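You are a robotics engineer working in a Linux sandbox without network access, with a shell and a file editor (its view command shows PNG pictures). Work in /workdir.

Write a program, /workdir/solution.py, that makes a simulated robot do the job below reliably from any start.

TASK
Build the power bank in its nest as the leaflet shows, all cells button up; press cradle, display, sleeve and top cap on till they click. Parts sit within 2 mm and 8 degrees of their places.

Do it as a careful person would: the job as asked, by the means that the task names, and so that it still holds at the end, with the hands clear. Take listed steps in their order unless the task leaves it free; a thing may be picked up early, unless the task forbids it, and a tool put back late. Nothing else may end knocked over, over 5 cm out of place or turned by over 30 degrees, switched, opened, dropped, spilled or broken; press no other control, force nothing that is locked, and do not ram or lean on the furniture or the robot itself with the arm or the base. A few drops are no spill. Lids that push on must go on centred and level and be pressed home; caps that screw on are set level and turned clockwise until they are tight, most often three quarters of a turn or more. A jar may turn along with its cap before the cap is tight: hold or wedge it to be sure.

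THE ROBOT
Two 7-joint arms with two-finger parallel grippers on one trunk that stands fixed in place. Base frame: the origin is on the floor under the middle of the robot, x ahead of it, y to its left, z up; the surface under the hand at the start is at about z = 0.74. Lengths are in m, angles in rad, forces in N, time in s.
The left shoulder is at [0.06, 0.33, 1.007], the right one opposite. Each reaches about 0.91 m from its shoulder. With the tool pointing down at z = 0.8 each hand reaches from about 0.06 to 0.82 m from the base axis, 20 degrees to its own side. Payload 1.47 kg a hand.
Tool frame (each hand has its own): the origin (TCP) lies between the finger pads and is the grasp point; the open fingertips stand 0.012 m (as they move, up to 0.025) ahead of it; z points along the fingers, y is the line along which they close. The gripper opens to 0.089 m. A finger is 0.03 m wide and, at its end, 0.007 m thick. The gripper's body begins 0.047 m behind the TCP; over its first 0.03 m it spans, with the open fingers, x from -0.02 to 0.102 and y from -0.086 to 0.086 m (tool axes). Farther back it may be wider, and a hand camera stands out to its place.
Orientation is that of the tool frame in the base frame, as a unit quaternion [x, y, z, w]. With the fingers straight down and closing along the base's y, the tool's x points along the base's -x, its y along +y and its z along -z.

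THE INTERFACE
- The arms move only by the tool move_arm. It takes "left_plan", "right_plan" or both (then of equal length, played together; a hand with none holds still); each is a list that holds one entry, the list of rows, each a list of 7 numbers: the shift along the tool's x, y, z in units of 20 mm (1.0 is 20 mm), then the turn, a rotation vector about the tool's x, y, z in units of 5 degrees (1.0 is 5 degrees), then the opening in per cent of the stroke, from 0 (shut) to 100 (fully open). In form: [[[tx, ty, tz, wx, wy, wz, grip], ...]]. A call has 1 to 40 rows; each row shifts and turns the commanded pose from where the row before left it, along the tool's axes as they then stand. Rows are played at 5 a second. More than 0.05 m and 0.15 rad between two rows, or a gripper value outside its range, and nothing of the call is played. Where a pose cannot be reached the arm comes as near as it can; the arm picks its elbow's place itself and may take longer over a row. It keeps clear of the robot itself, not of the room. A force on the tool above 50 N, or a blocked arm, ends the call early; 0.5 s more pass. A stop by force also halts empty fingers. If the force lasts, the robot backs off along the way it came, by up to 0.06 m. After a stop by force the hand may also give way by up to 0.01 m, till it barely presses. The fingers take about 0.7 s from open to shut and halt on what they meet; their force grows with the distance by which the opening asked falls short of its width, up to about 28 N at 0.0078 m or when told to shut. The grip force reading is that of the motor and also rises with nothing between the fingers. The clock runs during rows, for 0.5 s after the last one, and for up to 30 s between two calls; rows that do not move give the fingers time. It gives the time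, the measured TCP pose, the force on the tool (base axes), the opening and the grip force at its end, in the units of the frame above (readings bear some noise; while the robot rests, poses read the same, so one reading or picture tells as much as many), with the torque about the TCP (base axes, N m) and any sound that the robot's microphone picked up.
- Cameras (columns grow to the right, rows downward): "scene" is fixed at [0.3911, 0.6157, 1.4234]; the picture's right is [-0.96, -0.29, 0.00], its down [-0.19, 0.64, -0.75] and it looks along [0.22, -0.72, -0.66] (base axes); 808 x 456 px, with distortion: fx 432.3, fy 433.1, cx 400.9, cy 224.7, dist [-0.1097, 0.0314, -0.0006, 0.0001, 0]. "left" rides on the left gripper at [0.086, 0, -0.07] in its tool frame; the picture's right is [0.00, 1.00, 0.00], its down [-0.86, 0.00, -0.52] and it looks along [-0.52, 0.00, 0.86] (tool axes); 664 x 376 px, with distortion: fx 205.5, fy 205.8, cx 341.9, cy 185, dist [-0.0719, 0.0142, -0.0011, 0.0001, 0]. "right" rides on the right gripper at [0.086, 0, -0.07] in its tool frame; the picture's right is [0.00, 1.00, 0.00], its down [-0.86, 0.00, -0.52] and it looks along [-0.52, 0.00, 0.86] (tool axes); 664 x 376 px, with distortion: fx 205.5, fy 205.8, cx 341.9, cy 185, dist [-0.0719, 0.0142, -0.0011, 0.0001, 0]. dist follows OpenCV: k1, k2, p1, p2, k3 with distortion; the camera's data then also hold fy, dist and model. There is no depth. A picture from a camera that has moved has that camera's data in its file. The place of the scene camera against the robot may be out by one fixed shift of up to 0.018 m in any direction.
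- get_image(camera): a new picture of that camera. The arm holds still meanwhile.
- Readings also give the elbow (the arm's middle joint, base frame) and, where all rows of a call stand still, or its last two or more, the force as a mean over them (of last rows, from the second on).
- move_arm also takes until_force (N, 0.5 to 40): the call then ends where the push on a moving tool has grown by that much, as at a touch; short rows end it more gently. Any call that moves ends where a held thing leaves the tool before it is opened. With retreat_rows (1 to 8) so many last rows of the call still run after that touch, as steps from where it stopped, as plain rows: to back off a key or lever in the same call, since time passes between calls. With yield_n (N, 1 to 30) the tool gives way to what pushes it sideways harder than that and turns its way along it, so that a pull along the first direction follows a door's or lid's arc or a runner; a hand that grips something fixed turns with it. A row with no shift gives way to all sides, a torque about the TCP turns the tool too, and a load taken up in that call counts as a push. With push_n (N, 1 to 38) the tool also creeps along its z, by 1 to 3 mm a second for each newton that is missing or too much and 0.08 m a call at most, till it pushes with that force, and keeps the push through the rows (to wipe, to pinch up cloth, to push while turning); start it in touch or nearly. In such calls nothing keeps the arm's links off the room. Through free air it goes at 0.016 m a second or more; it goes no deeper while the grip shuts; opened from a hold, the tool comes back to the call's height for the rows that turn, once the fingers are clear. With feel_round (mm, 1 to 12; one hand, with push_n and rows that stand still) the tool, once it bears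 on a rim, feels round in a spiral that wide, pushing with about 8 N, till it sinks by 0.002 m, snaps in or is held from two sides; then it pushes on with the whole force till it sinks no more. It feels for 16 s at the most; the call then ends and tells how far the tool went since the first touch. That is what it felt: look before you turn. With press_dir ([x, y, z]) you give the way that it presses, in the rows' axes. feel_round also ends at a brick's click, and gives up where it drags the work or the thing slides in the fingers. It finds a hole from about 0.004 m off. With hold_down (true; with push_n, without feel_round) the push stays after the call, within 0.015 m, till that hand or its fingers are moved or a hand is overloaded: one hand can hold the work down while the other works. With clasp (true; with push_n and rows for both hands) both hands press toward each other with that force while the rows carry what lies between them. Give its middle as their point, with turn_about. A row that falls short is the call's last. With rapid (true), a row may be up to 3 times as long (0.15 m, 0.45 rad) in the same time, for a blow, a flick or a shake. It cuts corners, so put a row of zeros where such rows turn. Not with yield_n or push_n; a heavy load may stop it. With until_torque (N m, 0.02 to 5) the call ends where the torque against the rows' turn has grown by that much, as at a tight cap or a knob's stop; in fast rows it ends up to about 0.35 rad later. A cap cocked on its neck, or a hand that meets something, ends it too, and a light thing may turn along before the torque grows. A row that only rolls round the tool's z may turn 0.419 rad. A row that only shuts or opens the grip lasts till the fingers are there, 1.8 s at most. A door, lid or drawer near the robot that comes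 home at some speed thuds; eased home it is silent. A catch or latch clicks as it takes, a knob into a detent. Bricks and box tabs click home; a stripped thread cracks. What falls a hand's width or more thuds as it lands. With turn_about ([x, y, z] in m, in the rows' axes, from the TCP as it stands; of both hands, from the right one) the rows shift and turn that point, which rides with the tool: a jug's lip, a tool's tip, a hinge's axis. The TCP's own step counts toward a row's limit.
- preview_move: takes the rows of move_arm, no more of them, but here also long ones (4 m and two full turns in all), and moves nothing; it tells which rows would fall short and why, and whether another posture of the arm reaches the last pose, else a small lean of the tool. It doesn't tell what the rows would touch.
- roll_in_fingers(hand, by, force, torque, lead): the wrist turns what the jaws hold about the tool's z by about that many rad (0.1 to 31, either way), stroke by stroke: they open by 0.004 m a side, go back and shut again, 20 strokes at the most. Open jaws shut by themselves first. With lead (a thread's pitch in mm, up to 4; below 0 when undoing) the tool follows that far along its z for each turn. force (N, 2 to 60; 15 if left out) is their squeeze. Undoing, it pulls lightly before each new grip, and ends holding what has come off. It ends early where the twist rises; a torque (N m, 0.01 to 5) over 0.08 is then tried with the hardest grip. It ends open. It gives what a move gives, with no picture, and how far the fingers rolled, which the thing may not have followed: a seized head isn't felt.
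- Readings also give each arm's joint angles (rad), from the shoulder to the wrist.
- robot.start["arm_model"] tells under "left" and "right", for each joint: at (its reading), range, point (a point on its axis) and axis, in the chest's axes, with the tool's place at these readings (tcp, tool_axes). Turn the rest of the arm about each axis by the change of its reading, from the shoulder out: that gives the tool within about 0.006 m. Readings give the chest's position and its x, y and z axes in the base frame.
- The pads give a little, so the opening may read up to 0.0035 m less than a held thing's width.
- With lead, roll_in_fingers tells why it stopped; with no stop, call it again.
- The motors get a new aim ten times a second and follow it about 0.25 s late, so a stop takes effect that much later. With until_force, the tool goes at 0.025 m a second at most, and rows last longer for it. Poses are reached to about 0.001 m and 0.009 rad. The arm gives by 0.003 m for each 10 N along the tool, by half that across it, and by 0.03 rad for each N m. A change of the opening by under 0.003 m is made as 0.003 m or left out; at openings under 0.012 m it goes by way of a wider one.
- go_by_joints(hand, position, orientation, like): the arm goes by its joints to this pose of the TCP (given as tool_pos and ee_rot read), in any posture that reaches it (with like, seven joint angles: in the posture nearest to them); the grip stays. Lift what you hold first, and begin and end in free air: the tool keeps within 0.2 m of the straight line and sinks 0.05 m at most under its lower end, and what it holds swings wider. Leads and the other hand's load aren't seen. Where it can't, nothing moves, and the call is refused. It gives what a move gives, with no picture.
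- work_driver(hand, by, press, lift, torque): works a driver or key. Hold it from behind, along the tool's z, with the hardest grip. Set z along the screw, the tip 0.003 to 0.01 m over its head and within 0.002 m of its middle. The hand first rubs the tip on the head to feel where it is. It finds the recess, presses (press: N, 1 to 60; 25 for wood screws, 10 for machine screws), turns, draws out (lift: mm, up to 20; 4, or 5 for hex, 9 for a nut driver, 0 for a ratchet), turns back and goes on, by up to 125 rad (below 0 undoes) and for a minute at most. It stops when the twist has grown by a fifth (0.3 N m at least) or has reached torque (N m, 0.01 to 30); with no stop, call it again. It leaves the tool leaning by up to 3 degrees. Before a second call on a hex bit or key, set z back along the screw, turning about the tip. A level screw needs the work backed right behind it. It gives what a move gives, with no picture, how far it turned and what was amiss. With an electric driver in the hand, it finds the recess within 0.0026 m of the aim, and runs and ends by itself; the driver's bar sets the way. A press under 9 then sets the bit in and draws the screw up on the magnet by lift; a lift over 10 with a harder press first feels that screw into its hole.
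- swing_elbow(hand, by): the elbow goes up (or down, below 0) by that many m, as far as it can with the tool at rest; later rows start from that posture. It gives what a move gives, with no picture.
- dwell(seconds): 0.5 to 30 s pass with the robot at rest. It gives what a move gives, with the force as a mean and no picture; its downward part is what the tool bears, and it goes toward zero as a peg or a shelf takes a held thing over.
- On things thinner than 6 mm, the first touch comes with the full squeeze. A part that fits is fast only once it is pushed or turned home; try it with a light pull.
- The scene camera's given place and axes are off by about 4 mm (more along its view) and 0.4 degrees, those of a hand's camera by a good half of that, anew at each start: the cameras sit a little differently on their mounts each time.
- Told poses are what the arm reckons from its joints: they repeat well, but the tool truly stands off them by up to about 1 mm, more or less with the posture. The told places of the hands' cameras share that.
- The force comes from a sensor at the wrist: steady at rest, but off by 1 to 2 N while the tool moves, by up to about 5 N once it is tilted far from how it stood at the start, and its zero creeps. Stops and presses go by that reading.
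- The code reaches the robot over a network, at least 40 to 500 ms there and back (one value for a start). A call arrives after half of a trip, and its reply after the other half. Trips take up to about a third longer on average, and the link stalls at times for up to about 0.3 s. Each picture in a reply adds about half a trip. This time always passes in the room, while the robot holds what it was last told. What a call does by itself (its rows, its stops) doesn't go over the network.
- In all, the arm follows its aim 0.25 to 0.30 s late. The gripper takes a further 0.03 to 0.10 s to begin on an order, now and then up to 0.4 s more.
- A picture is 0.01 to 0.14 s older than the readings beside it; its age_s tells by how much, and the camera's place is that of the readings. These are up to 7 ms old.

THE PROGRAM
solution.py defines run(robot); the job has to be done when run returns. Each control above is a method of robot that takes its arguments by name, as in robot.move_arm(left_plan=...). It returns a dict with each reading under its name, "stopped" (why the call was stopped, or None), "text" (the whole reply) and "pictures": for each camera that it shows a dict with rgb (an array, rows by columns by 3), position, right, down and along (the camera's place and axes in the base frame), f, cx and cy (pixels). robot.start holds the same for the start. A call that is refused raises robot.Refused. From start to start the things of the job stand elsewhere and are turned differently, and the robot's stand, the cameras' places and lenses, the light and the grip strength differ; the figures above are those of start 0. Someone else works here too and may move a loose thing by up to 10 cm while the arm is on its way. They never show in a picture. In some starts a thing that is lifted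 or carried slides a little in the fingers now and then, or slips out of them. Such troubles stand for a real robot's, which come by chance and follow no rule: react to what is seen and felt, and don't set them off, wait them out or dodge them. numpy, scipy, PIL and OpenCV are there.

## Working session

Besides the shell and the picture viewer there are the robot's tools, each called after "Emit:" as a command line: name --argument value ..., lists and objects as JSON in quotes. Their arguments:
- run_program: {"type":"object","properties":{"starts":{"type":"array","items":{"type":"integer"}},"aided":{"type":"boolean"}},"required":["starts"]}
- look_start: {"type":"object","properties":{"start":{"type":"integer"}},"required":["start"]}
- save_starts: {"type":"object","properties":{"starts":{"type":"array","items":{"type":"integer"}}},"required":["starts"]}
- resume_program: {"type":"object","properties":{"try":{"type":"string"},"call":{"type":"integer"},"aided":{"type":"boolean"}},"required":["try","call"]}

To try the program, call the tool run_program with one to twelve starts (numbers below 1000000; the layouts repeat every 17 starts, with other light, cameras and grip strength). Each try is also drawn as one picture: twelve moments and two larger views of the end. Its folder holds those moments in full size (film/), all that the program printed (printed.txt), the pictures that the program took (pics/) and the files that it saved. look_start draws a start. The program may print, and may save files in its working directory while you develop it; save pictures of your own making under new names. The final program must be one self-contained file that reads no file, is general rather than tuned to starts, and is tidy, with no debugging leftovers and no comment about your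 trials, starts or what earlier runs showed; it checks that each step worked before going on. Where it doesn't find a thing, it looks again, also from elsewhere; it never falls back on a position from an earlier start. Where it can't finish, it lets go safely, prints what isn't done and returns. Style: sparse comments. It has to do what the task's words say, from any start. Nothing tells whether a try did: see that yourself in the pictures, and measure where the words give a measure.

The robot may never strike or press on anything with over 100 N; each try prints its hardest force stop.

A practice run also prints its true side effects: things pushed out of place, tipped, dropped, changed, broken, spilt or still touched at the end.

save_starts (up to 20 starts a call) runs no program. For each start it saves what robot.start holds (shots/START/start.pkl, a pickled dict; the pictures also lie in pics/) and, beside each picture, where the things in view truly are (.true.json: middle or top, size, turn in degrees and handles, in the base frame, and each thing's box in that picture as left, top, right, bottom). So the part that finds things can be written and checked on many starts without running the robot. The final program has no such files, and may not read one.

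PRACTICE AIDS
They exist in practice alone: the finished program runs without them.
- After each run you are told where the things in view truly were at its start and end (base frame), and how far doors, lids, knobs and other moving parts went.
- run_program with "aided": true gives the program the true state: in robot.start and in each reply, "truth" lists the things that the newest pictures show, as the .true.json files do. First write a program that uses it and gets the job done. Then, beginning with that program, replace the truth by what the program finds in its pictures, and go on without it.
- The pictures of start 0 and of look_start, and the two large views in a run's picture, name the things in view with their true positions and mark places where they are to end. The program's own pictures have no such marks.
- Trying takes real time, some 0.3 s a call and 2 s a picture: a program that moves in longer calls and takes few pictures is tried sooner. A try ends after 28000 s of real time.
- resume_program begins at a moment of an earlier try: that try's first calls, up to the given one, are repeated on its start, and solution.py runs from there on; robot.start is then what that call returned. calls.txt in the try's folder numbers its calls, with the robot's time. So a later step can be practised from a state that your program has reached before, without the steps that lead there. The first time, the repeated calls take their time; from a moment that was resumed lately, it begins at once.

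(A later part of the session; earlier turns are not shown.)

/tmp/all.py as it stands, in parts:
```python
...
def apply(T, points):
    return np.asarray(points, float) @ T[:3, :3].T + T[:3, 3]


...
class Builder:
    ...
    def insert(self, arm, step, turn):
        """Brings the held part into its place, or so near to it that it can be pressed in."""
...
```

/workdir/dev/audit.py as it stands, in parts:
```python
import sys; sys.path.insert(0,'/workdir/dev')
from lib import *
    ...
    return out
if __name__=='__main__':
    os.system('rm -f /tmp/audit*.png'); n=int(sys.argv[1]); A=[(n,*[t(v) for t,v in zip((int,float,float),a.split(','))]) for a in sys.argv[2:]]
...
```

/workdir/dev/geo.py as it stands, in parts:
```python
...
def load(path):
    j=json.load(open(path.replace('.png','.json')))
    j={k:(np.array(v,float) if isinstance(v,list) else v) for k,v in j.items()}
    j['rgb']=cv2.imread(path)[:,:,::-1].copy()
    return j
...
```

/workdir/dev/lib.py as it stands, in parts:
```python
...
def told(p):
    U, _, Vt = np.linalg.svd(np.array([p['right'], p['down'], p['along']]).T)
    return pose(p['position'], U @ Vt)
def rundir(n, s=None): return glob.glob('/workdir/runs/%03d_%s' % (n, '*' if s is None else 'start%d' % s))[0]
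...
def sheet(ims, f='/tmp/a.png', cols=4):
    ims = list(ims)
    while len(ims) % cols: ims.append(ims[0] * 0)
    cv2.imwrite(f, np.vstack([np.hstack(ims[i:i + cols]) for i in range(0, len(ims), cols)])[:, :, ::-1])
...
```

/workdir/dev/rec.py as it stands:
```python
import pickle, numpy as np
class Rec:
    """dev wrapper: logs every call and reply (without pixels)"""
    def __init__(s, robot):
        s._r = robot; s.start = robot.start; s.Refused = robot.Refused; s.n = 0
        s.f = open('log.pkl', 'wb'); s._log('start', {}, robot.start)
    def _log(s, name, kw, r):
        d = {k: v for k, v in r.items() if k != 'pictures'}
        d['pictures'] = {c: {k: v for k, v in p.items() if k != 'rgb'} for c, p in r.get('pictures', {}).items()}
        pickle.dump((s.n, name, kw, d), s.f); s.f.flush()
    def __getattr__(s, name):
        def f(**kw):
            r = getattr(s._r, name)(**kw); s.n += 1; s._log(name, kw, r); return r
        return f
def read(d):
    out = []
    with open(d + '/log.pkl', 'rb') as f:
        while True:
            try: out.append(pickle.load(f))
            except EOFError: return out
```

View /workdir/runs/060_start162/film.png

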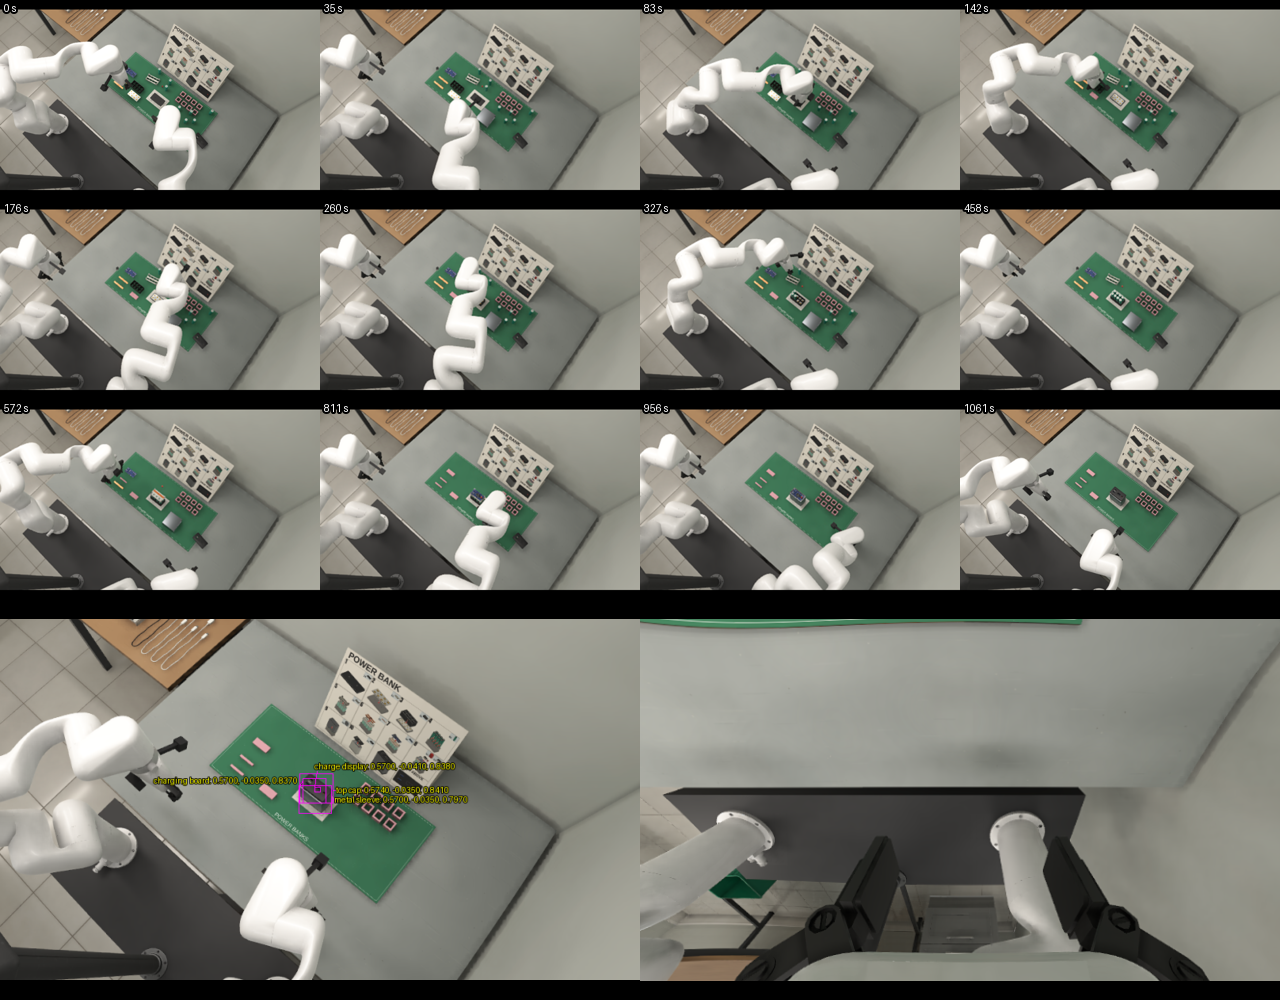

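```bash
cd /workdir; cat dev/lib.py | head -70; cat dev/hdr.py; cat dev/mk.sh; sed -n 555,600p runs/060_start162/calls.txt
```

```text
import glob, json, sys, time, pickle, os
os.environ.setdefault('OPENBLAS_NUM_THREADS', '1')
for _f in sorted(glob.glob('/workdir/src/*.py')): exec(compile(open(_f).read(), _f, 'exec'))
def log(*a, quiet=False):
    if not quiet or os.environ.get('V'): print(*a)
np.set_printoptions(precision=3, suppress=True, linewidth=220)
cv2.setNumThreads(1)
from rec import read
def told(p):
    U, _, Vt = np.linalg.svd(np.array([p['right'], p['down'], p['along']]).T)
    return pose(p['position'], U @ Vt)
def rundir(n, s=None): return glob.glob('/workdir/runs/%03d_%s' % (n, '*' if s is None else 'start%d' % s))[0]
def shots(n, s=None):
    """[(call, hand, data, tool pose, reply)] of a logged run"""
    d = rundir(n, s); L = read(d); fs = [f for f in sorted(glob.glob(d + '/pics/*.png'), key=lambda f: int(os.path.basename(f).split('_')[0]))]
    k = sum(1 for x in L if x[1] == 'get_image'); fs = fs[len(fs) - k:]
    out = []; last = L[0][3]
    for c, name, kw, r in L:
        if 'left_tool_pos' in r: last = r
        if name == 'get_image':
            h = kw['camera']; p = dict(r['pictures'][h]); p['file'] = fs[len(out)]; p['rgb'] = cv2.imread(p['file'])[:, :, ::-1]
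            out.append((c, h, p, pose(last[h + '_tool_pos'], Rotation.from_quat(last[h + '_ee_rot']).as_matrix()) if h != 'scene' else None, last))
    return out
def six(T): return np.r_[T[:3, 3] * 1e3, np.degrees(rotvec(T))].round(2)
def overlay(pic, shape, T, size=390, gamma=0.7, margin=6, lines=True):
    w = Window(pic, shape, T, 1.0, margin); z = size / max(w.width, w.height)
    w = Window(pic, shape, T, z, int(margin * z))
    im = (255 * (w.image.clip(0, 255) / 255) ** (gamma / GAMMA)).astype(np.uint8)
    idx, _ = rasterize(apply(w.view @ T, shape.quads), w.focal, w.cx - .5, w.cy - .5, w.width, w.height)
    g = np.r_[shape.group, -1][idx]; e = np.zeros(g.shape, bool); e[:, :-1] |= g[:, 1:] != g[:, :-1]; e[:-1] |= g[1:] != g[:-1]
    if lines: im[e] = 0.4 * im[e] + 0.6 * np.array([255, 0, 255])
    out = np.zeros((size, size, 3), np.uint8); im = im[:size, :size]; out[:im.shape[0], :im.shape[1]] = im
    return out
def sheet(ims, f='/tmp/a.png', cols=4):
    ims = list(ims)
    while len(ims) % cols: ims.append(ims[0] * 0)
    cv2.imwrite(f, np.vstack([np.hstack(ims[i:i + cols]) for i in range(0, len(ims), cols)])[:, :, ::-1])
def tune(fn, obs, names, iters=6, leeway=(3, 3, 3, 3, 3, 3), fixed={}):
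    """fit the dimensions of fn jointly with one pose per picture"""
    import inspect
    P = {k: v.default for k, v in inspect.signature(fn).parameters.items()}; P.update(fixed)
    obs = [[p, T, T] for p, T in obs]
    for it in range(iters):
        sh = Shape(fn(**P)); n = len(sh.shades)
        alts = [[Shape(fn(**{**P, k: P[k] + s * 0.2})) for s in (-1, 1)] for k in names]
        H = np.eye(len(names)) * 3.0; g = np.zeros(len(names)); sc = []
        for o in obs:
            m = fit(sh, o[1], [o[0]], leeway, zooms=(0.5, 1.0) if it == 0 else (1.0,)); o[1] = T = m.T; sc.append(m.score)
            w = Window(o[0], sh, T); r = w.compare(sh, T, False)
            share = w.coverage(w.render(sh, T)[0], n + 2); body = share[..., :n].sum(2) > .5
            around = (w.valid & ~grow(body, 2)).astype(np.float32)[..., None] + 1e-4
            ground = blur(w.image * around, 2.) / blur(around, 2.); used = w.valid & grow(body, 5); gate = used[..., None].astype(np.float32)
            gain = ((blur(w.image.mean(2), 1.5)[used, None].clip(0) + 1.5) / 255) ** (1 / GAMMA - 1) / GAMMA
            def res(s, T):
                a = blur(w.coverage(w.render(s, T)[0], n + 2), .6); d = (w.image - a[..., :n] @ (255 * (r['colours'] / 255) ** GAMMA) - a[..., n:n + 1] * ground) * gate
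                return ((blur(d, .6) - .85 * blur(d, 2.5))[used] * gain).ravel()
            r0 = res(sh, T); wt = 1 / (1 + r0 ** 2 / (9 * np.median(r0 ** 2) + 30))
            J = [(res(b, T) - res(a, T)) / 0.4 for a, b in alts]
            for i in range(6):
                d = np.eye(6)[i] * (0.2e-3 if i < 3 else np.radians(.4))
                J.append((res(sh, T @ twist(d)) - res(sh, T @ twist(-d))) / (0.4 if i < 3 else .8))
            J = np.array(J).T; v = 4 * (wt * r0 ** 2).mean(); A = J.T @ (J * wt[:, None]) / v; b = J.T @ (wt * r0) / v; k = len(names)
            Ai = np.linalg.inv(A[k:, k:] + np.diag(1 / np.maximum(leeway, 1e-4) ** 2))
            H += A[:k, :k] - A[:k, k:] @ Ai @ A[k:, :k]; g += b[:k] - A[:k, k:] @ Ai @ b[k:]
        d = (-1.3 * np.linalg.solve(H, g)).clip(-.7, .7)
        for k, x in zip(names, d): P[k] = round(float(P[k] + x), 3)
    print(fn.__name__, 'score', np.round(sc, 2), 'last step', np.abs(d).max().round(2), '\n  ', ', '.join('%s=%.2f(%.2f)' % (k, P[k], s) for k, s in zip(names, np.sqrt(np.diag(np.linalg.inv(H))))))
    return Shape(fn(**P)), obs
def zoomed(im, size=390, gm=.6):
    z = size / max(im.shape[:2]); im = (255 * (cv2.resize(np.ascontiguousarray(im).astype(np.uint8), None, fx=z, fy=z, interpolation=cv2.INTER_CUBIC) / 255.) ** gm).astype(np.uint8)[:size, :size]


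import sys, os, pickle, time, traceback
np.set_printoptions(precision=2, suppress=True, linewidth=250)
cv2.setNumThreads(1)
DEV = {}
class Rec:
    def __init__(s, robot):
        s._r = robot; s.start = robot.start; s.Refused = robot.Refused; s.n = 0; s.t = 0
        s.f = open('log.pkl', 'wb'); s._log('start', {}, robot.start)
    def _log(s, name, kw, r):
        d = {k: v for k, v in r.items() if k != 'pictures'}; s.t = r.get('t', s.t)
        d['pictures'] = {c: {k: v for k, v in p.items() if k != 'rgb'} for c, p in r.get('pictures', {}).items()}
        pickle.dump((s.n, name, kw, d), s.f); s.f.flush()
        for l in r.get('text', '').split('\n'):
            if 'heard' in l and name != 'start': log('   >>>', l)
    def __getattr__(s, name):
        def f(**kw):
            try: r = getattr(s._r, name)(**kw)
            except s.Refused as e: log('   >>> REFUSED', name, e); raise
            s.n += 1; s._log(name, kw, r); return r
        return f
def log(*a, quiet=False):
    with open('quiet.txt' if quiet else 'dev.txt', 'a') as f: print('%4d %5.0f' % (DEV['r'].n, DEV['r'].t), *a, file=f)
    if a[0] == 'TROUBLE':
        DEV['troubles'] = DEV.get('troubles', 0) + 1
        if DEV['troubles'] >= DEV.get('max', 99): raise RuntimeError('enough')
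def _save(b):
    ts = b.bench.things; d = lambda t: dict(vars(t), kind=t.kind.name)
    if not os.path.exists('first.pkl'): pickle.dump([dict(vars(p), light=np.round(255 * (p.light / 255) ** (1 / GAMMA)).astype(np.uint8)) for p in b.bench.first_pictures], open('first.pkl', 'wb'))
    pickle.dump(dict(call=DEV['r'].n, bench={k: v.T if k == 'leaflet' else [] if k == 'first_pictures' else [d(t) for t in v] if k in ('things', 'decoys', 'at_first') else [(next(q.name for q in STANDS if STANDS[q] is t.kind), t.T) for t in v] if k == 'stands' else v for k, v in vars(b.bench).items()}, stack=[ts.index(t) for t in b.stack],
        arms=[dict(bias=a.bias, mount=a.mount, aim=a.aim, jaws=a.jaws, chain=vars(a.chain)) for a in b.arms], parked=[a in b.parked for a in b.arms]), open('state%d.pkl' % DEV['r'].n, 'wb'))
    log('== STEP', len(b.stack) - 1, STEPS[len(b.stack) - 1].kind.name, 'cpu', round(time.process_time()))
log.save = _save
log.trace = lambda: log(traceback.format_exc())
def restore(b, f):
    s = pickle.load(open(f, 'rb')); K = {k.name: k for k in (*KINDS, BASE)}
    def thing(d):
        t = Thing(K[d['kind']], d['T']); vars(t).update(dict(d, kind=t.kind)); return t
    b.bench = Bench.__new__(Bench); b.bench.failed = []; vars(b.bench).update(s['bench']); b.bench.leaflet = Thing(LEAFLET, b.bench.leaflet)
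    b.bench.things, b.bench.decoys = [thing(d) for d in b.bench.things], [thing(d) for d in b.bench.decoys]
    b.bench.stands = [Thing(STANDS[K[x[0]]], x[1]) for x in b.bench.stands if isinstance(x, tuple)]
    folder = os.path.dirname(f); b.bench.first_pictures = []
    first = min((int(x[5:-4]), x) for x in os.listdir(folder) if x.startswith('state'))[1]
    b.bench.at_first = [thing(d) for d in s['bench'].get('at_first') or pickle.load(open(folder + '/' + first, 'rb'))['bench']['things']]
    for d in pickle.load(open(folder + '/first.pkl', 'rb')):
        p = Picture.__new__(Picture); vars(p).update(dict(d, light=255 * (d['light'].astype(np.float32) / 255) ** GAMMA)); b.bench.first_pictures.append(p)
    b.stack = [b.bench.things[i] for i in s['stack']]; b.nest, = b.bench.all(NEST)
    for a, d, p in zip(b.arms, s['arms'], s['parked']):
        a.rebase(d['bias']); a.mount, a.aim, a.jaws = d['mount'], d['aim'], d['jaws']; vars(a.chain).update(d['chain'])
        if p: b.parked.add(a)
    DEV['r'].n = s['call']
_observe, _init, _run = Builder.observe, Builder.__init__, run
def observe(self, thing, pictures, *a, **k):
    m = _observe(self, thing, pictures, *a, **k); fr = sys._getframe(1)
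    while fr.f_code.co_name.startswith('<'): fr = fr.f_back
    with open('obs.pkl', 'ab') as f: pickle.dump(dict(call=DEV['r'].n, kind=thing.kind.name, T0=thing.T, T=m.T, score=m.score, who=fr.f_code.co_name, mounts={a.hand: a.mount for a in self.arms}, others=[(t.kind.name, t.T) for t in self.bench.things if t is not thing]), f)
    return m
def init(self, robot):
    _init(self, robot)
    files = ['/workdir/runs/%s/state%s.pkl' % tuple(s.split(':')) for s in STATE]
    if STATE: restore(self, min(files, key=lambda f: sum(norm(a.T - d['aim']) for a, d in zip(self.arms, pickle.load(open(f, 'rb'))['arms']))))
Builder.observe, Builder.__init__ = observe, init
def run(robot):
    if 'arm_model' not in robot.start: robot.start['arm_model'] = pickle.load(open('/workdir/shots/0/start.pkl', 'rb'))['arm_model']
    DEV['r'] = Rec.__new__(Rec); DEV['r'].__init__(robot)
    _run(DEV['r'])
    log('END cpu', round(time.process_time()))
#!/bin/bash
# mk.sh ["run_startS:call ..."] [extra.py]
cd /workdir; cat src/*.py dev/hdr.py > solution.py
echo "STATE = '${1:-}'.split()" >> solution.py
[ -n "$2" ] && cat $2 >> solution.py
python3 -c "import solution" && rm -rf __pycache__
555 950.1 s move_arm
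556 950.2 s get_image
557 951.9 s move_arm
558 952.7 s move_arm
559 953.6 s move_arm
560 954.4 s move_arm
561 955.8 s move_arm
562 956.8 s move_arm
563 958.2 s move_arm
564 959.9 s go_by_joints
565 960.7 s move_arm
566 960.8 s get_image
567 964.1 s move_arm
568 966.0 s move_arm
569 976.1 s move_arm
570 977.5 s move_arm
571 978.5 s move_arm
572 979.4 s go_by_joints
573 980.2 s move_arm
574 980.3 s get_image
575 983.5 s move_arm
576 985.4 s move_arm
577 994.0 s move_arm
578 995.4 s move_arm
579 995.5 s get_image
580 995.7 s get_image
581 997.0 s go_by_joints
582 997.8 s move_arm
583 997.9 s get_image
584 1003.1 s move_arm
585 1006.4 s move_arm
586 1007.2 s move_arm
587 1008.0 s move_arm
588 1008.8 s move_arm
589 1009.6 s move_arm
590 1010.5 s move_arm
591 1011.3 s move_arm
592 1012.1 s move_arm
593 1012.9 s move_arm
594 1014.1 s move_arm
595 1015.1 s move_arm
596 1017.2 s go_by_joints
597 1019.2 s move_arm
598 1019.3 s get_image
599 1021.2 s go_by_joints
600 1022.0 s move_arm
```

```bash
cd /workdir; cat src/e_arm.py
```

```text
# ---------------------------------------------------------------- one arm

CAMERA = shift(0.086, 0, -0.07) @ spin('y', -31.13) @ spin('z', 90)
GIVE = 0.5 * MM  # for each newton


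class Chain:
    """An arm's kinematics, solved with the elbow straight above the line from shoulder to wrist."""

    def __init__(self, start, hand):
        model = start['arm_model'][hand]
        chest = pose(start['chest position'], np.array(start['chest axes']).T)
        self.zero, self.limits = np.array(model['at']), np.array(model['range'])
        self.points = apply(chest, model['point'])
        self.axes = np.array([unit(chest[:3, :3] @ axis) for axis in model['axis']])
        self.tool = chest @ pose(model['tcp'], np.array(model['tool_axes']).T)
        self.shoulder = self.points[0]

    def forward(self, joints):
        turns = Rotation.from_rotvec(self.axes * (joints - self.zero)[:, None]).as_matrix()
        T, points, axes = np.eye(4), [], []
        for turn, point, axis in zip(turns, self.points, self.axes):
            points.append(T[:3, :3] @ point + T[:3, 3])
            axes.append(T[:3, :3] @ axis)
            T = T @ pose(point - turn @ point, turn)
        return T @ self.tool, np.array(points), np.array(axes)

    def solve(self, T, stretch=0.0):
        """Joint angles for this tool pose, or None if it is not comfortably in reach."""
        wrist = T[:3, 3] - 0.247 * T[:3, 2] - self.shoulder
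        if not 0.2 < norm(wrist) < 0.725 + stretch:
            return None
        joints = np.array([np.arctan2(wrist[1], wrist[0]) * np.sign(self.axes[0, 2]), 0.2, 0, 1.9, 0, 1.1, 0])
        now, _, axes = self.forward(joints)
        joints[6] = np.radians(yaw_of(inv(now) @ T)) * np.sign(axes[6] @ now[:3, 2])
        free = [0, 1, 3, 4, 5, 6]
        for _ in range(30):
            now, points, axes = self.forward(joints)
            error = np.r_[T[:3, 3] - now[:3, 3], 0.3 * rotvec(T @ inv(now))]
            if norm(error) < 2e-4:
                joints[6] = wrap(joints[6], 2 * np.pi)
                room = min(*(joints - self.limits[:, 0]), *(self.limits[:, 1] - joints), 2.4 - abs(joints[4]),
                           joints[5] + 0.05, 10 * (0.66 - norm(points[5] - self.shoulder)))
                return joints if room > 0.2 - 10 * stretch else None
            jacobian = np.vstack([np.cross(axes, now[:3, 3] - points).T, 0.3 * axes.T])[:, free]
            step = jacobian.T @ np.linalg.solve(jacobian @ jacobian.T + 5e-5 * np.eye(6), error)
            joints[free] += step * min(1, 0.5 / np.abs(step).max())
        return None

    def within_reach(self, T):
        inward = unit((self.shoulder - T[:3, 3]) * (1, 1, 0))
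        nearer = (pose(inward * way) @ T for way in np.arange(0, 0.1, 0.01))
        return next((pulled for pulled in nearer if self.solve(raised(pulled, 0.01)) is not None), T)


class Arm:
    """`aim` is the pose that the robot was last told (a guess unless `sure`), `load` the thing in the hand, `held`
    its pose there (`taken` at first) and `bias` what makes this arm's readings agree with the other's."""

    def __init__(self, robot, hand):
        self.robot, self.hand = robot, hand
        self.side = 1 if hand == 'left' else -1
        self.chain = Chain(robot.start, hand)
        self.mount, self.bias = CAMERA, np.zeros(3)
        self.clicks, self.load, self.held, self.taken, self.width = 0, None, None, None, 0.0
        self.read(robot.start)
        self.aim, self.sure, self.jaws = self.T.copy(), False, min(self.opening, STROKE)

    def read(self, reply):
        hand = self.hand
        self.T = pose(self.bias + reply[hand + '_tool_pos'], Rotation.from_quat(reply[hand + '_ee_rot']).as_matrix())
        self.joints = np.array(reply[hand + '_joint angles'])
        self.force = np.array(reply[hand + '_contact_force'])
        self.opening = reply[hand + '_opening']
        self.stopped = reply['stopped'] or ''
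        self.clicks += len(re.findall('click|snap', reply['text']))

    def rebase(self, offset):
        self.bias, self.T, self.aim = self.bias + offset, pose(offset) @ self.T, pose(offset) @ self.aim

    def take(self, thing, held):
        self.load, self.held, self.taken, self.width = thing, held, held, self.opening

    def check_hold(self):
        if self.load and ('left the tool' in self.stopped or self.opening < max(0.4 * self.width, self.width - 0.006)):
            thing, self.load = self.load, None
            thing.T, thing.lost = self.T @ self.held, True
            raise Trouble(f'the {thing.kind.name} slipped out of the fingers')

    def play(self, poses, **options):
        """One call of move_arm through these poses; gives those that are left after a stop."""
        poses = [self.aim] + poses
        steps = [inv(a) @ b for a, b in zip(poses, poses[1:])]
        rows = [[*(s[:3, 3] / 0.02).tolist(), *(rotvec(s) / np.radians(5)).tolist(), 100 * self.jaws / STROKE]
                for s in steps]
        try:
            self.read(self.robot.move_arm(**{self.hand + '_plan': [np.round(rows, 6).tolist()]}, **options))
        except self.robot.Refused as refusal:
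            raise Trouble(f'a move was refused: {refusal}') from None
        row = re.search(r'row (\d+)', self.stopped)
        row = min(int(row[1]), len(rows)) if row else len(rows)
        self.aim, way = poses[row].copy(), poses[row][:3, 3] - poses[row - 1][:3, 3]
        if "row's line" in self.stopped:
            self.aim[:3, 3] += way * (way @ (self.T[:3, 3] - self.aim[:3, 3])) / (way @ way + 1e-14)
        lag = offsets(inv(self.aim) @ self.T)
        adrift = max(norm(lag[:3]) / 5, norm(lag[3:]) / 1.7) * (norm(self.force) < 2)
        if adrift > 3 and not options:
            self.stopped = self.stopped or 'a pose is out of reach'
        if 'push_n' in options:
            self.aim, self.sure = pose(-GIVE * self.force) @ self.T, False
        elif adrift > 1 or self.stopped and "row's line" not in self.stopped:
            self.aim, self.sure = self.T.copy(), False
        self.check_hold()
        return poses[row:]

    def move(self, *stations, jaws=None, stride=0.03, **options):
        """Sets the jaws, then goes straight from station to station; tells whether it got there."""
        poses = []
        if jaws is not None:
            self.jaws, poses = float(np.clip(jaws, 0, STROKE)), [self.aim] * 2
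        for start, end in zip((self.aim, *stations), stations):
            way, turn = end[:3, 3] - start[:3, 3], rotvec(inv(start) @ end)
            n = max(1, int(np.ceil(max(norm(way) / stride, norm(turn) / 0.12) - 1e-6)))
            poses += [pose(way * i / n) @ start @ twist(np.r_[0, 0, 0, turn * i / n]) for i in range(1, n + 1)]
        rest = self.play(poses[:40], **options) + poses[40:]
        if 'left the tool' in self.stopped or poses[40:] and not self.stopped:
            return self.move(*rest, stride=stride, **options)
        return not self.stopped

    def go(self, *stations, **options):
        if not self.move(*stations, **options):
            raise Trouble(f'the {self.hand} arm was stopped: {self.stopped}')

    def by_joints(self, T, joints, splits=2):
        """Goes by the joints; a way that the robot refuses is tried in two halves."""
        try:
            self.read(self.robot.go_by_joints(hand=self.hand, position=(T[:3, 3] - self.bias).tolist(),
                                              orientation=Rotation.from_matrix(T[:3, :3]).as_quat().tolist(),
                                              like=joints.tolist()))
        except self.robot.Refused:
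            if not splits:
                return self.go(T)
            halfway = (self.joints + joints) / 2
            between = self.chain.forward(halfway)[0]
            self.by_joints(raised(between, max(0, min(T[2, 3], self.T[2, 3]) - between[2, 3])), halfway, splits - 1)
            return self.by_joints(T, joints, splits - 1)
        self.sure = norm(T[:3, 3] - self.T[:3, 3]) < 3 * MM and not self.stopped
        self.aim = (T if self.sure else self.T).copy()
        self.check_hold()
        if self.stopped and 'left the tool' not in self.stopped:
            raise Trouble(f'the {self.hand} arm was stopped: {self.stopped}')

    def raise_elbow(self):
        with contextlib.suppress(self.robot.Refused):
            self.read(self.robot.swing_elbow(hand=self.hand, by=0.15))
        log('elbow', np.degrees(self.joints), self.stopped)

    def trim(self, height):
        """Corrects the small error with which a height was reached."""
        for _ in range(3):
            if 0.3 * MM < abs(height - self.T[2, 3]) < 2 * MM:
                self.move(raised(self.aim, 0.7 * (height - self.T[2, 3])))

    def feel(self):
        self.play([self.aim] * 2, push_n=4, feel_round=2.5, press_dir=(-self.aim[2, :3]).tolist())

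    def push(self, force, floor):
        """Presses down till a click, this force or this height, leaning against the way in which the arm gives."""
        clicks, idle = self.clicks, self.force.clip(-0.5, 0.5)
        out = unit((self.T[:3, 3] - self.chain.shoulder) * (1, 1, 0))
        lean = Rotation.from_rotvec(-0.004 * np.cross(out, UP)).as_matrix()
        for _ in range(12):
            way = -4 * (UP + 0.3 * out) + 0.25 * (self.force - idle) * (1, 1, 0)
            self.move(pose(self.aim[:3, 3] + way * MM, lean @ self.aim[:3, :3]))
            log('  push', (self.T[:3, 3] - (0, 0, floor)) / MM, round(180 - tilt_of(self.T), 1), self.force, self.clicks - clicks, self.stopped)
            if self.stopped or self.clicks > clicks or self.force[2] > force or self.T[2, 3] < floor:
                break
        self.move(self.T, stride=0.012)

    def ease_out(self):
        """Draws out a thing that sits tight by a light, steady pull; tells whether it came free."""
        start = self.T[2, 3]
        for waits in range(100):
            self.move(raised(self.aim, GIVE * np.clip(10.5 + self.force[2], -4, 10)), stride=2 * MM)
            log('  ease', round((self.T[2, 3] - start) / MM, 1), self.force, round(self.opening / MM, 1), quiet=waits % 4)
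            if waits and self.force[2] > -2.5:
                return True
            if not 0.1 * (waits - 10) < (self.T[2, 3] - start) / MM < 32:
                break
            self.read(self.robot.dwell(seconds=15))
        return False

    def look(self):
        data = self.robot.get_image(camera=self.hand)['pictures'][self.hand]
        axes = Rotation.from_matrix(np.array([data['right'], data['down'], data['along']]).T).as_matrix()
        return Picture(data, pose(self.T[:3, 3], axes @ CAMERA[:3, :3].T), self.mount, self.opening)
```

```bash
cd /workdir; cat > /tmp/m2.py <<'E'
import sys; sys.path.insert(0,'/workdir/dev')
from lib import *
def crops(n,s,names,pt,size=390,half=0.07,f='/tmp/a.png',cols=4,gm=.6):
    d=rundir(n,s); out=[]
    for nm in names:
        fn=glob.glob(d+'/pics/%s_*.json'%nm)[0]; j=json.load(open(fn)); im=cv2.imread(fn[:-4]+'png')[:,:,::-1]
        F=told(j); v=apply(inv(F),np.array(pt)); u=v[:2]/v[2]*j['f']+(j['cx'],j['cy']); r=int(max(20,half/v[2]*j['f']))
        M=np.float32([[size/2/r,0,size/2-u[0]*size/2/r],[0,size/2/r,size/2-u[1]*size/2/r]])
        c=cv2.warpAffine(np.ascontiguousarray(im),M,(size,size),flags=cv2.INTER_CUBIC); c=(255*(c/255.)**gm).astype(np.uint8)
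        cv2.putText(c,os.path.basename(fn)[:-5],(2,14),0,.5,(255,255,0),1); out.append(c)
    sheet(out,f,cols)
if __name__=='__main__':
    crops(int(sys.argv[1]),int(sys.argv[2]),sys.argv[4:],eval(sys.argv[3]))
E
ls runs/060_start162/pics | grep png | sort -n | tail -26 | tr '\n' ' '; python3 /tmp/m2.py 60 162 "(.57,-.035,.84)" 604 615 623 628 629 632 648 651 654 657 668 671
```

```text
548_right.png 552_left.png 554_left.png 558_left.png 565_left.png 567_left.png 574_left.png 576_left.png 584_left.png 586_left.png 600_right.png 602_right.png 604_right.png 615_right.png 623_right.png 628_right.png 629_right.png 632_right.png 648_right.png 651_right.png 654_right.png 657_right.png 662_left.png 665_left.png 668_left.png 671_left.png 
```

View /tmp/a.png

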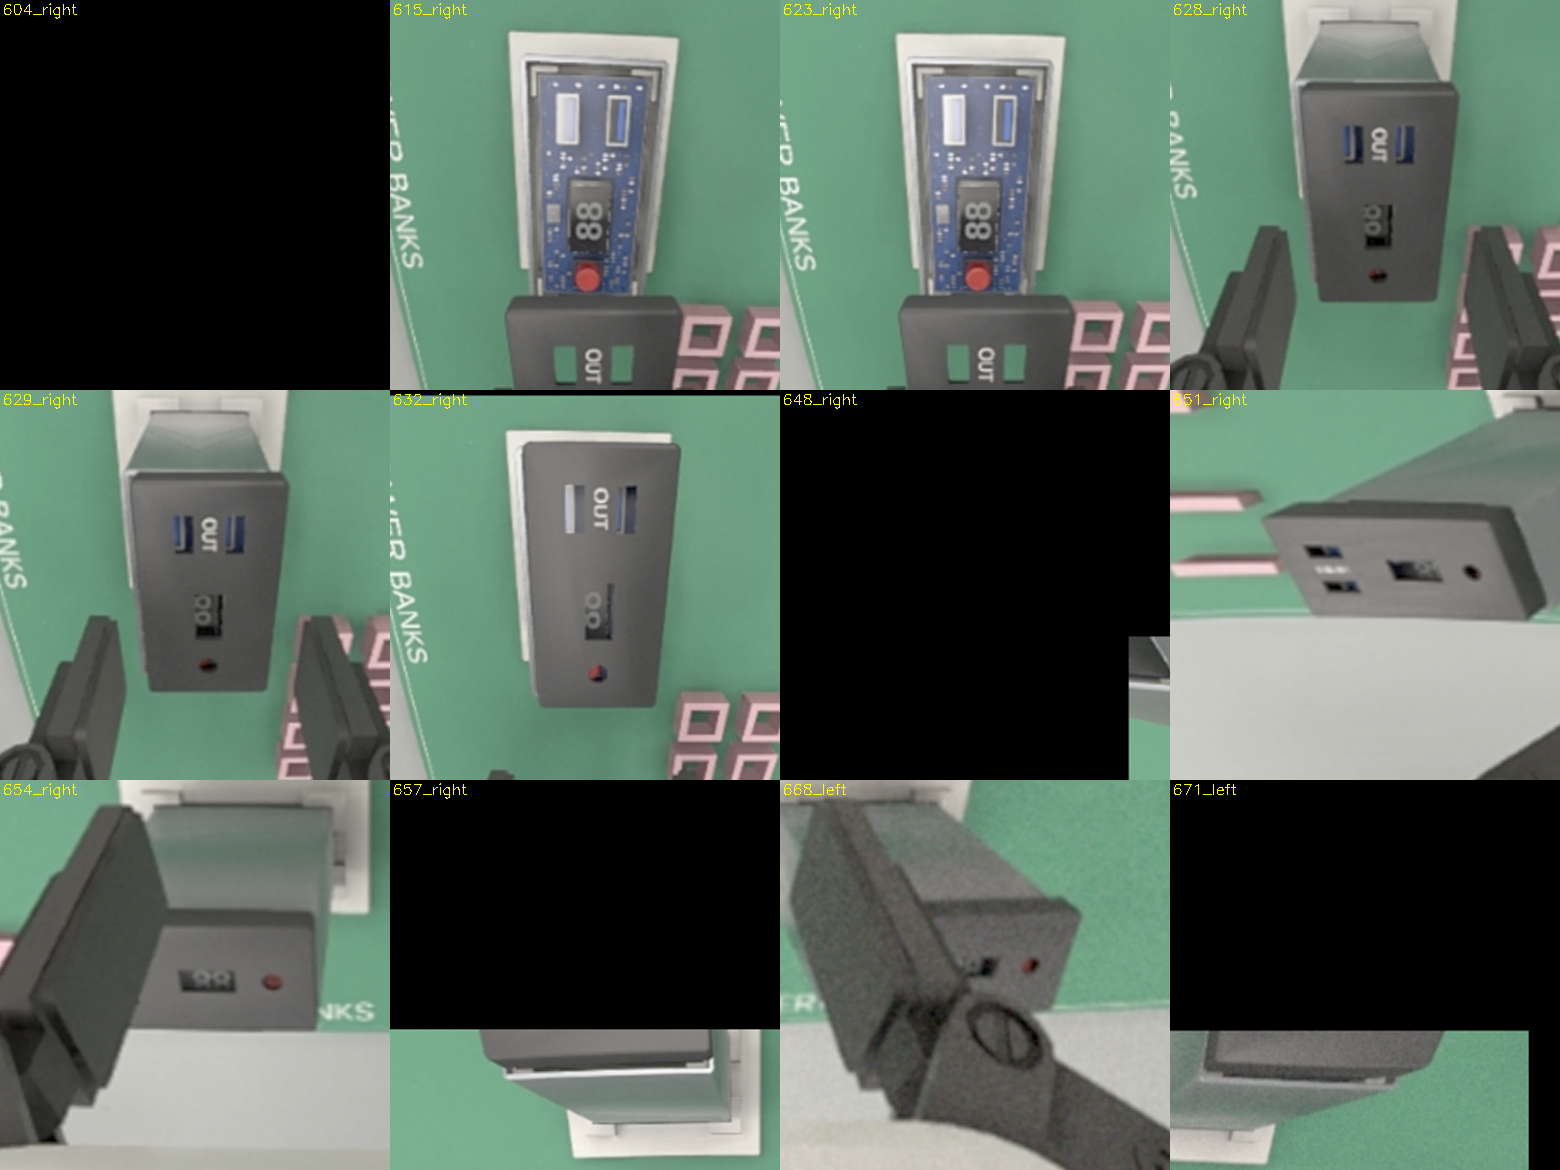

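```bash
cd /workdir; cat src/c_parts.py | sed -n 1,165p; cat dev/st.py
```

```text
# ---------------------------------------------------------------- the parts, in mm

PITCH = 20.4
SITES = [((i - 1.5) * PITCH, (j - 0.5) * PITCH) for i in range(4) for j in range(2)]
CORNERS = list(itertools.product((-1, 1), repeat=2))


def base_faces():
    faces = prism(oblong(0, 0, 43.8, 23.5), 3.5, 9.8, 'base')
    for x in (-PITCH, PITCH):
        faces += prism(circle(x, 0, 1.5, 8), 9.8, 12.5, 'pin', facets=1)
    return faces


def nest_faces():
    faces = prism(oblong(0, 0, 61.6, 41.7), 0, 3.5, 'nest') + base_faces()
    for i, j in CORNERS:
        faces += block(i * 44.2, i * 49.9, j * 9.8, j * 29.6, 3.5, 8.3, 'stop')
        faces += block(i * 30.3, i * 44.2, j * 23.9, j * 29.6, 3.5, 8.3, 'stop')
    return faces


def rack_faces():
    tube = grille(14.8, 14.8, [(0, 0, 10, 10)], 0, 20.1, 'rack', 'well')
    return [face for i in range(4) for j in range(2) for face in moved(tube, (i - 1.5) * 41.5, (j - 0.5) * 45.5)]


def plate_faces():
    faces = prism(oblong(0, 0, 39.5, 19.2), 0, 1.55, 'plate')
    for x, y in SITES:
        faces += prism(circle(x, y, 4.37), 1.55, 3.5, 'pad', facets=1)
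    for x in (-PITCH, PITCH):
        faces += lid(circle(x, 0, 1.7, 10), 1.57, 'eye') + lid(circle(x, 0, 1.7, 10)[::-1], -0.02, 'eye')
    return faces


def cradle_faces():
    return (grille(41.45, 21.1, [(x, y, 9.56, 9.56) for x, y in SITES], 4.24, 28, 'cradle', 'pocket')
            + grille(41.45, 21.1, [(0, 0, 40.16, 19.76)], 0, 4.24, 'cradle', 'pocket'))


def cell_faces():
    side, end = circle(0, 0, 9, 20), circle(0, 0, 8.4, 20)
    return (lid(end[::-1], 0, 'foot') + band(end, 0, side, 0.5, 'wrap') + band(side, 0.5, side, 63.7, 'wrap')
            + band(side, 63.7, end, 64.2, 'shoulder') + lid(end, 64.2, 'shoulder')
            + lid(circle(0, 0, 7.1, 20), 64.22, 'ring') + prism(circle(0, 0, 3.6, 12), 64.2, 65.3, 'pole', facets=1))


def spacer_faces():
    faces = grille(41.3, 20.9, [(x, y, 9.7, 9.7) for x, y in SITES], 0, 8, 'rib', 'bay', 'spacer')
    faces += grille(41.3, 20.9, [(0, y, 39.8, 5.7) for y in (-PITCH / 2, PITCH / 2)], 8, 10.4, 'spacer', 'spacer')
    for i, j in CORNERS:
        faces += block(i * 39.3, i * 41.3, j * 12, j * 20.9, 10.4, 19.7, 'spacer')
        faces += block(i * 32.5, i * 39.3, j * 18.75, j * 20.9, 10.4, 19.7, 'spacer')
        faces += block(i * 33.5, i * 39.3, j * 16.1, j * 18.75, 10.4, 16.7, 'ledge')
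    return faces


def bar_faces():
    return prism(oblong(0, 0, 39, 4.95), 0, 1.15, 'bar') + prism(oblong(0, 0, 6.9, 1.1), 1.15, 7.6, 'bar')


def board_faces():
    faces = prism(oblong(0, 0, 38.7, 18.35), 0, 1.6, 'border') + lid(oblong(0, 0, 38.2, 17.85), 1.62, 'board')
    for y in (-8, 8):
        faces += prism(oblong(-26, y, 7.05, 3.35), 1.6, 11.8, 'port') + lid(oblong(-26, y, 6.55, 2.85), 11.82, 'mouth')
    for x, half_x, half_y in ((6, 12.35, 7.3), (28.9, 4.87, 4.87)):
        faces += grille(half_x + 1.15, half_y + 1.15, [(0, 0, half_x, half_y)], 1.6, 4.1, 'socket', 'socket', x=x)
    return faces


def display_faces():
    faces = prism(oblong(0, 0, 12, 6.9), 0, 9.5, 'screen', 'case')
    for i, j in CORNERS:
        faces += band(circle(i * 3.5, j * 2, 2.75, 10), 9.52, circle(i * 3.5, j * 2, 1.4, 10), 9.52, 'digit')
    return faces


def button_faces():
    return prism(circle(0, 0, 4.25), 0, 10.1, 'button', facets=1)


def sleeve_faces():
    return grille(43.65, 23.2, [(0, 0, 42.15, 21.7)], 0, 82, 'rim', 'lining', 'sleeve')


def cap_faces():
    holes = [(-26.2, -7.85, 6.5, 2.8), (-26.2, 7.85, 6.5, 2.8), (6.2, 0, 9.9, 4.75), (29.2, 0, 3.6, 3.6)]
    outline, hole = oblong(0, 0, 43.55, 23.3), circle(29.2, 0, 3.6)
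    faces = grille(43.55, 23.3, holes, 11.3, 12.95, 'cap', 'window') + walls(outline, 4, 11.3, 'cap')
    faces += band(circle(29.2, 0, 5.4), 12.95, hole, 12.95, 'cap') + walls(hole[::-1], 11.3, 12.95, 'window')
    faces += grille(41.95, 21.7, [(0, 0, 40.75, 20.5)], 0, 11.3, 'lip', 'lip')
    faces += band(oblong(0, 0, 41.95, 21.7), 4, outline, 4, 'lip') + lid(oblong(-26.2, 0, 6.5, 2.2), 12.97, 'print')
    for i, hole in enumerate(holes):
        faces += lid(oblong(*hole), 11.3, f'view{i}')
    return faces


def finger_faces(opening):
    tip, y = tip_ahead(opening) / MM - 0.9, opening / 2 / MM
    layers = ((bevelled(tip - 37.7, tip - 0.3, 14.7, 1.7), 0, 1.5), (bevelled(tip - 38, tip, 16.1, 1.7), 1.5, 6.9),
              (bevelled(tip - 48, tip - 7.8, 7.8, 3), 6.9, 14))
    return [(np.roll(corners, -1, 1), shade) for side in (-1, 1) for outline, y0, y1 in layers
            for corners, shade in prism(outline, *sorted((side * (y + y0), side * (y + y1))), 'finger')]


def linkage_faces(opening):
    tip, y = tip_ahead(opening) / MM, opening / 2 / MM
    link = [(y + 4, tip - 38), (y + 1, tip - 46), (13, -76), (50, -76), (y + 42, tip - 64), (y + 17, tip - 38)]
    return block(-22, 22, -48, 48, -90, -47, 'body') + [
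        (np.roll(corners, 1, 1), shade) for side in (-1, 1)
        for corners, shade in prism([(side * a, b) for a, b in link[::side]], -15, 15.5, 'link')]


def leaflet_faces():
    return [(apply(spin('y', 28), corners), shade) for corners, shade in block(0, 2, -225, 225, 0, 300, 'page')]


UPRIGHT, FLIPPED = [np.eye(4)], [spin('x', 180)]
ON_SIDE, ON_END = [spin('x', 90), spin('x', -90)], [spin('y', 90), spin('y', -90)]
HALF_TURNS = [spin(axis, 180) for axis in 'xyz']
TUMBLES = (UPRIGHT, ON_SIDE, FLIPPED, ON_END)


class Kind:
    """A sort of thing. `tone` covers `share` of it from above, its outline is sharpest `level` mm up, `period` is
    the turn that leaves it looking the same, `good` the score that tells it from others and `contrast` the least
    step in colour round its outline."""

    def __init__(self, name, faces, tone='', share=1, level=0, period=180, good=1, contrast=1, rests=(UPRIGHT,),
                 count=1):
        self.name, self.shape, self.tone, self.share, self.level = name, Shape(faces), tone, share, level * MM
        self.period, self.good, self.contrast, self.rests, self.count = period, good, contrast, rests, count
        self.size = self.shape.high - self.shape.low
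        self.small = self.size.max() < 0.03

    def turned(self, T, turn):
        return T @ pose(self.shape.middle) @ turn @ pose(-self.shape.middle)

    def unrolled(self, T):
        """A round thing's pose with its y axis level."""
        return T if self.period else T @ spin('z', np.degrees(np.arctan2(T[2, 1], T[2, 0])))


BASE, LEAFLET = Kind('base', base_faces()), Kind('leaflet', leaflet_faces())
NEST = Kind('nest', nest_faces(), 'grey', 0.9, 3.5, 180, 0.6)
RACK = Kind('rack', rack_faces(), 'pink', 0.4, 20, 180, 0.6)
PLATE = Kind('contact plate', plate_faces(), 'pale', 0.7, 7, 180, 0.55, 25)
CRADLE = Kind('cradle', cradle_faces(), 'black', 0.75, 28, 180, 0.5, 5, TUMBLES)
CELL = Kind('cell', cell_faces(), 'teal', 0.9, 9, 0, 0.36, 9, count=8)
SPACER = Kind('spacer', spacer_faces(), 'pale', 0.5, 10, 180, 0.6, 20, TUMBLES)
BAR = Kind('contact bar', bar_faces(), 'warm', 0.8, 7, 180, 0.55, 30, count=2)
BOARD = Kind('charging board', board_faces(), 'blue', 0.7, 7, 360, 0.4, 25)
DISPLAY = Kind('display', display_faces(), 'grey', 0.8, 10, 180, 0.35, 24, TUMBLES)
BUTTON = Kind('button', button_faces(), 'red', 0.6, 8, 0, 0.5, 35, (UPRIGHT, ON_SIDE[:1]))
SLEEVE = Kind('sleeve', sleeve_faces(), 'grey', 0.9, 82, 180, 0.5, 7, (ON_SIDE[:1], UPRIGHT, ON_END[:1]))
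CAP = Kind('top cap', cap_faces(), 'dark', 0.8, 13, 360, 0.45, 20, TUMBLES[:3])
STANDS = {kind: Kind('stand', prism(oblong(0, 0, *kind.size[:2] / MM * 0.35), -STAND / MM, 0, 'stand'))
          for kind in (PLATE, BAR, BOARD)}
LOOK_ALIKES = {PLATE: FLIPPED, CRADLE: FLIPPED, CELL: FLIPPED, SPACER: FLIPPED, BOARD: HALF_TURNS, CAP: HALF_TURNS,
               DISPLAY: FLIPPED + ON_SIDE, BUTTON: [spin('z', yaw) @ spin('y', 90) for yaw in range(0, 180, 45)],
               SLEEVE: [spin('y', 90)]}
KINDS = (NEST, RACK, CELL, BOARD, BAR, BUTTON, SPACER, PLATE, CRADLE, SLEEVE, CAP, DISPLAY)
import sys; sys.path.insert(0,'/workdir/dev')
from slips import *
class A:
    def __init__(s,h): s.hand=h; s.side=1 if h=='left' else -1; s.chain=Chain(pickle.load(open('/workdir/shots/0/start.pkl','rb')),h); s.load=None
arms=[A('left'),A('right')]
def state(n,s,i):
    d=pickle.load(open(rundir(n,s)+'/state%d.pkl'%i,'rb')); b=Bench.__new__(Bench); b.failed=[]; vars(b).update(d['bench']); b.leaflet=Thing(LEAFLET,b.leaflet)
    def thing(x):
        t=Thing(KN[x['kind']],x['T']); vars(t).update(dict(x,kind=t.kind)); return t
    b.things,b.decoys=[thing(x) for x in b.things],[thing(x) for x in b.decoys]
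    b.at_first=[thing(x) for x in getattr(b,'at_first',[])]
    b.stands=[Thing(STANDS[KN[x[0]]],x[1]) for x in b.stands if isinstance(x,tuple)]
    B=Builder.__new__(Builder); B.arms,B.bench,B.stack,B.parked=arms,b,[b.things[k] for k in d['stack']],set(); B.nest,=b.all(NEST); B.handled=None
    for a,x in zip(arms,d['arms']): vars(a).update({k:v for k,v in x.items() if k!='chain'})
    return B
def desc(t): return '%s %s yaw %.0f tilt %.0f'%(t.kind.name,(t.middle/MM).round(1),yaw_of(t.T),tilt_of(t.T))
@functools.cache
def allshots(n,s):
    d=rundir(n,s); L=read(d); fs=sorted(glob.glob(d+'/pics/*.png'),key=lambda f:int(os.path.basename(f).split('_')[0]))
    k=sum(1 for x in L if x[1]=='get_image'); fs=fs[len(fs)-k:]; out=[]; last=L[0][3]
    for c,name,kw,r in L:
        if name!='get_image': last=r
        else:
            h=kw['camera']; p=dict(r['pictures'][h],file=fs[len(out)]); out.append((c,h,p,toolof(last,h),dict(last,truth=r.get('truth',[]))))
    return out
@functools.cache
def mounts(n,s):
    M={}
    for l in open(rundir(n,s)+'/quiet.txt'):
        if 'calibrate' in l: M[l.split()[3]]=twist(np.array(l[l.index('[')+1:l.index(']')].split(),float)*UNITS)@CAMERA
    return M
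def load(n,s,x):
    x[2]['rgb']=cv2.imread(x[2]['file'])[:,:,::-1]; p=rawpic(x,mounts(n,s)[x[1]]); del x[2]['rgb']; p.call,p.truth,p.file=x[0],x[4]['truth'],x[2]['file']; return p
def picat(n,s,c): return load(n,s,next(x for x in allshots(n,s) if x[0]==c))
def surveys(n,s):
    """lists of the calls of the first-round surveys"""
    c=[x[0] for x in allshots(n,s) if any(norm((x[3][0,3]-a,abs(x[3][1,3])-b))<.012 for a,b,_ in OUTLOOKS[0]) and x[3][2,3]>.91]
    return [c[i:i+8] for i in range(0,len(c)-7,8)]
def truthof(ps):
    out=[]
    for p in ps:
        out+=[t for t in p.truth if not any(u['name']==t['name'] and norm(np.subtract(u['centre'],t['centre']))<.008 for u in out)]
    return out
```

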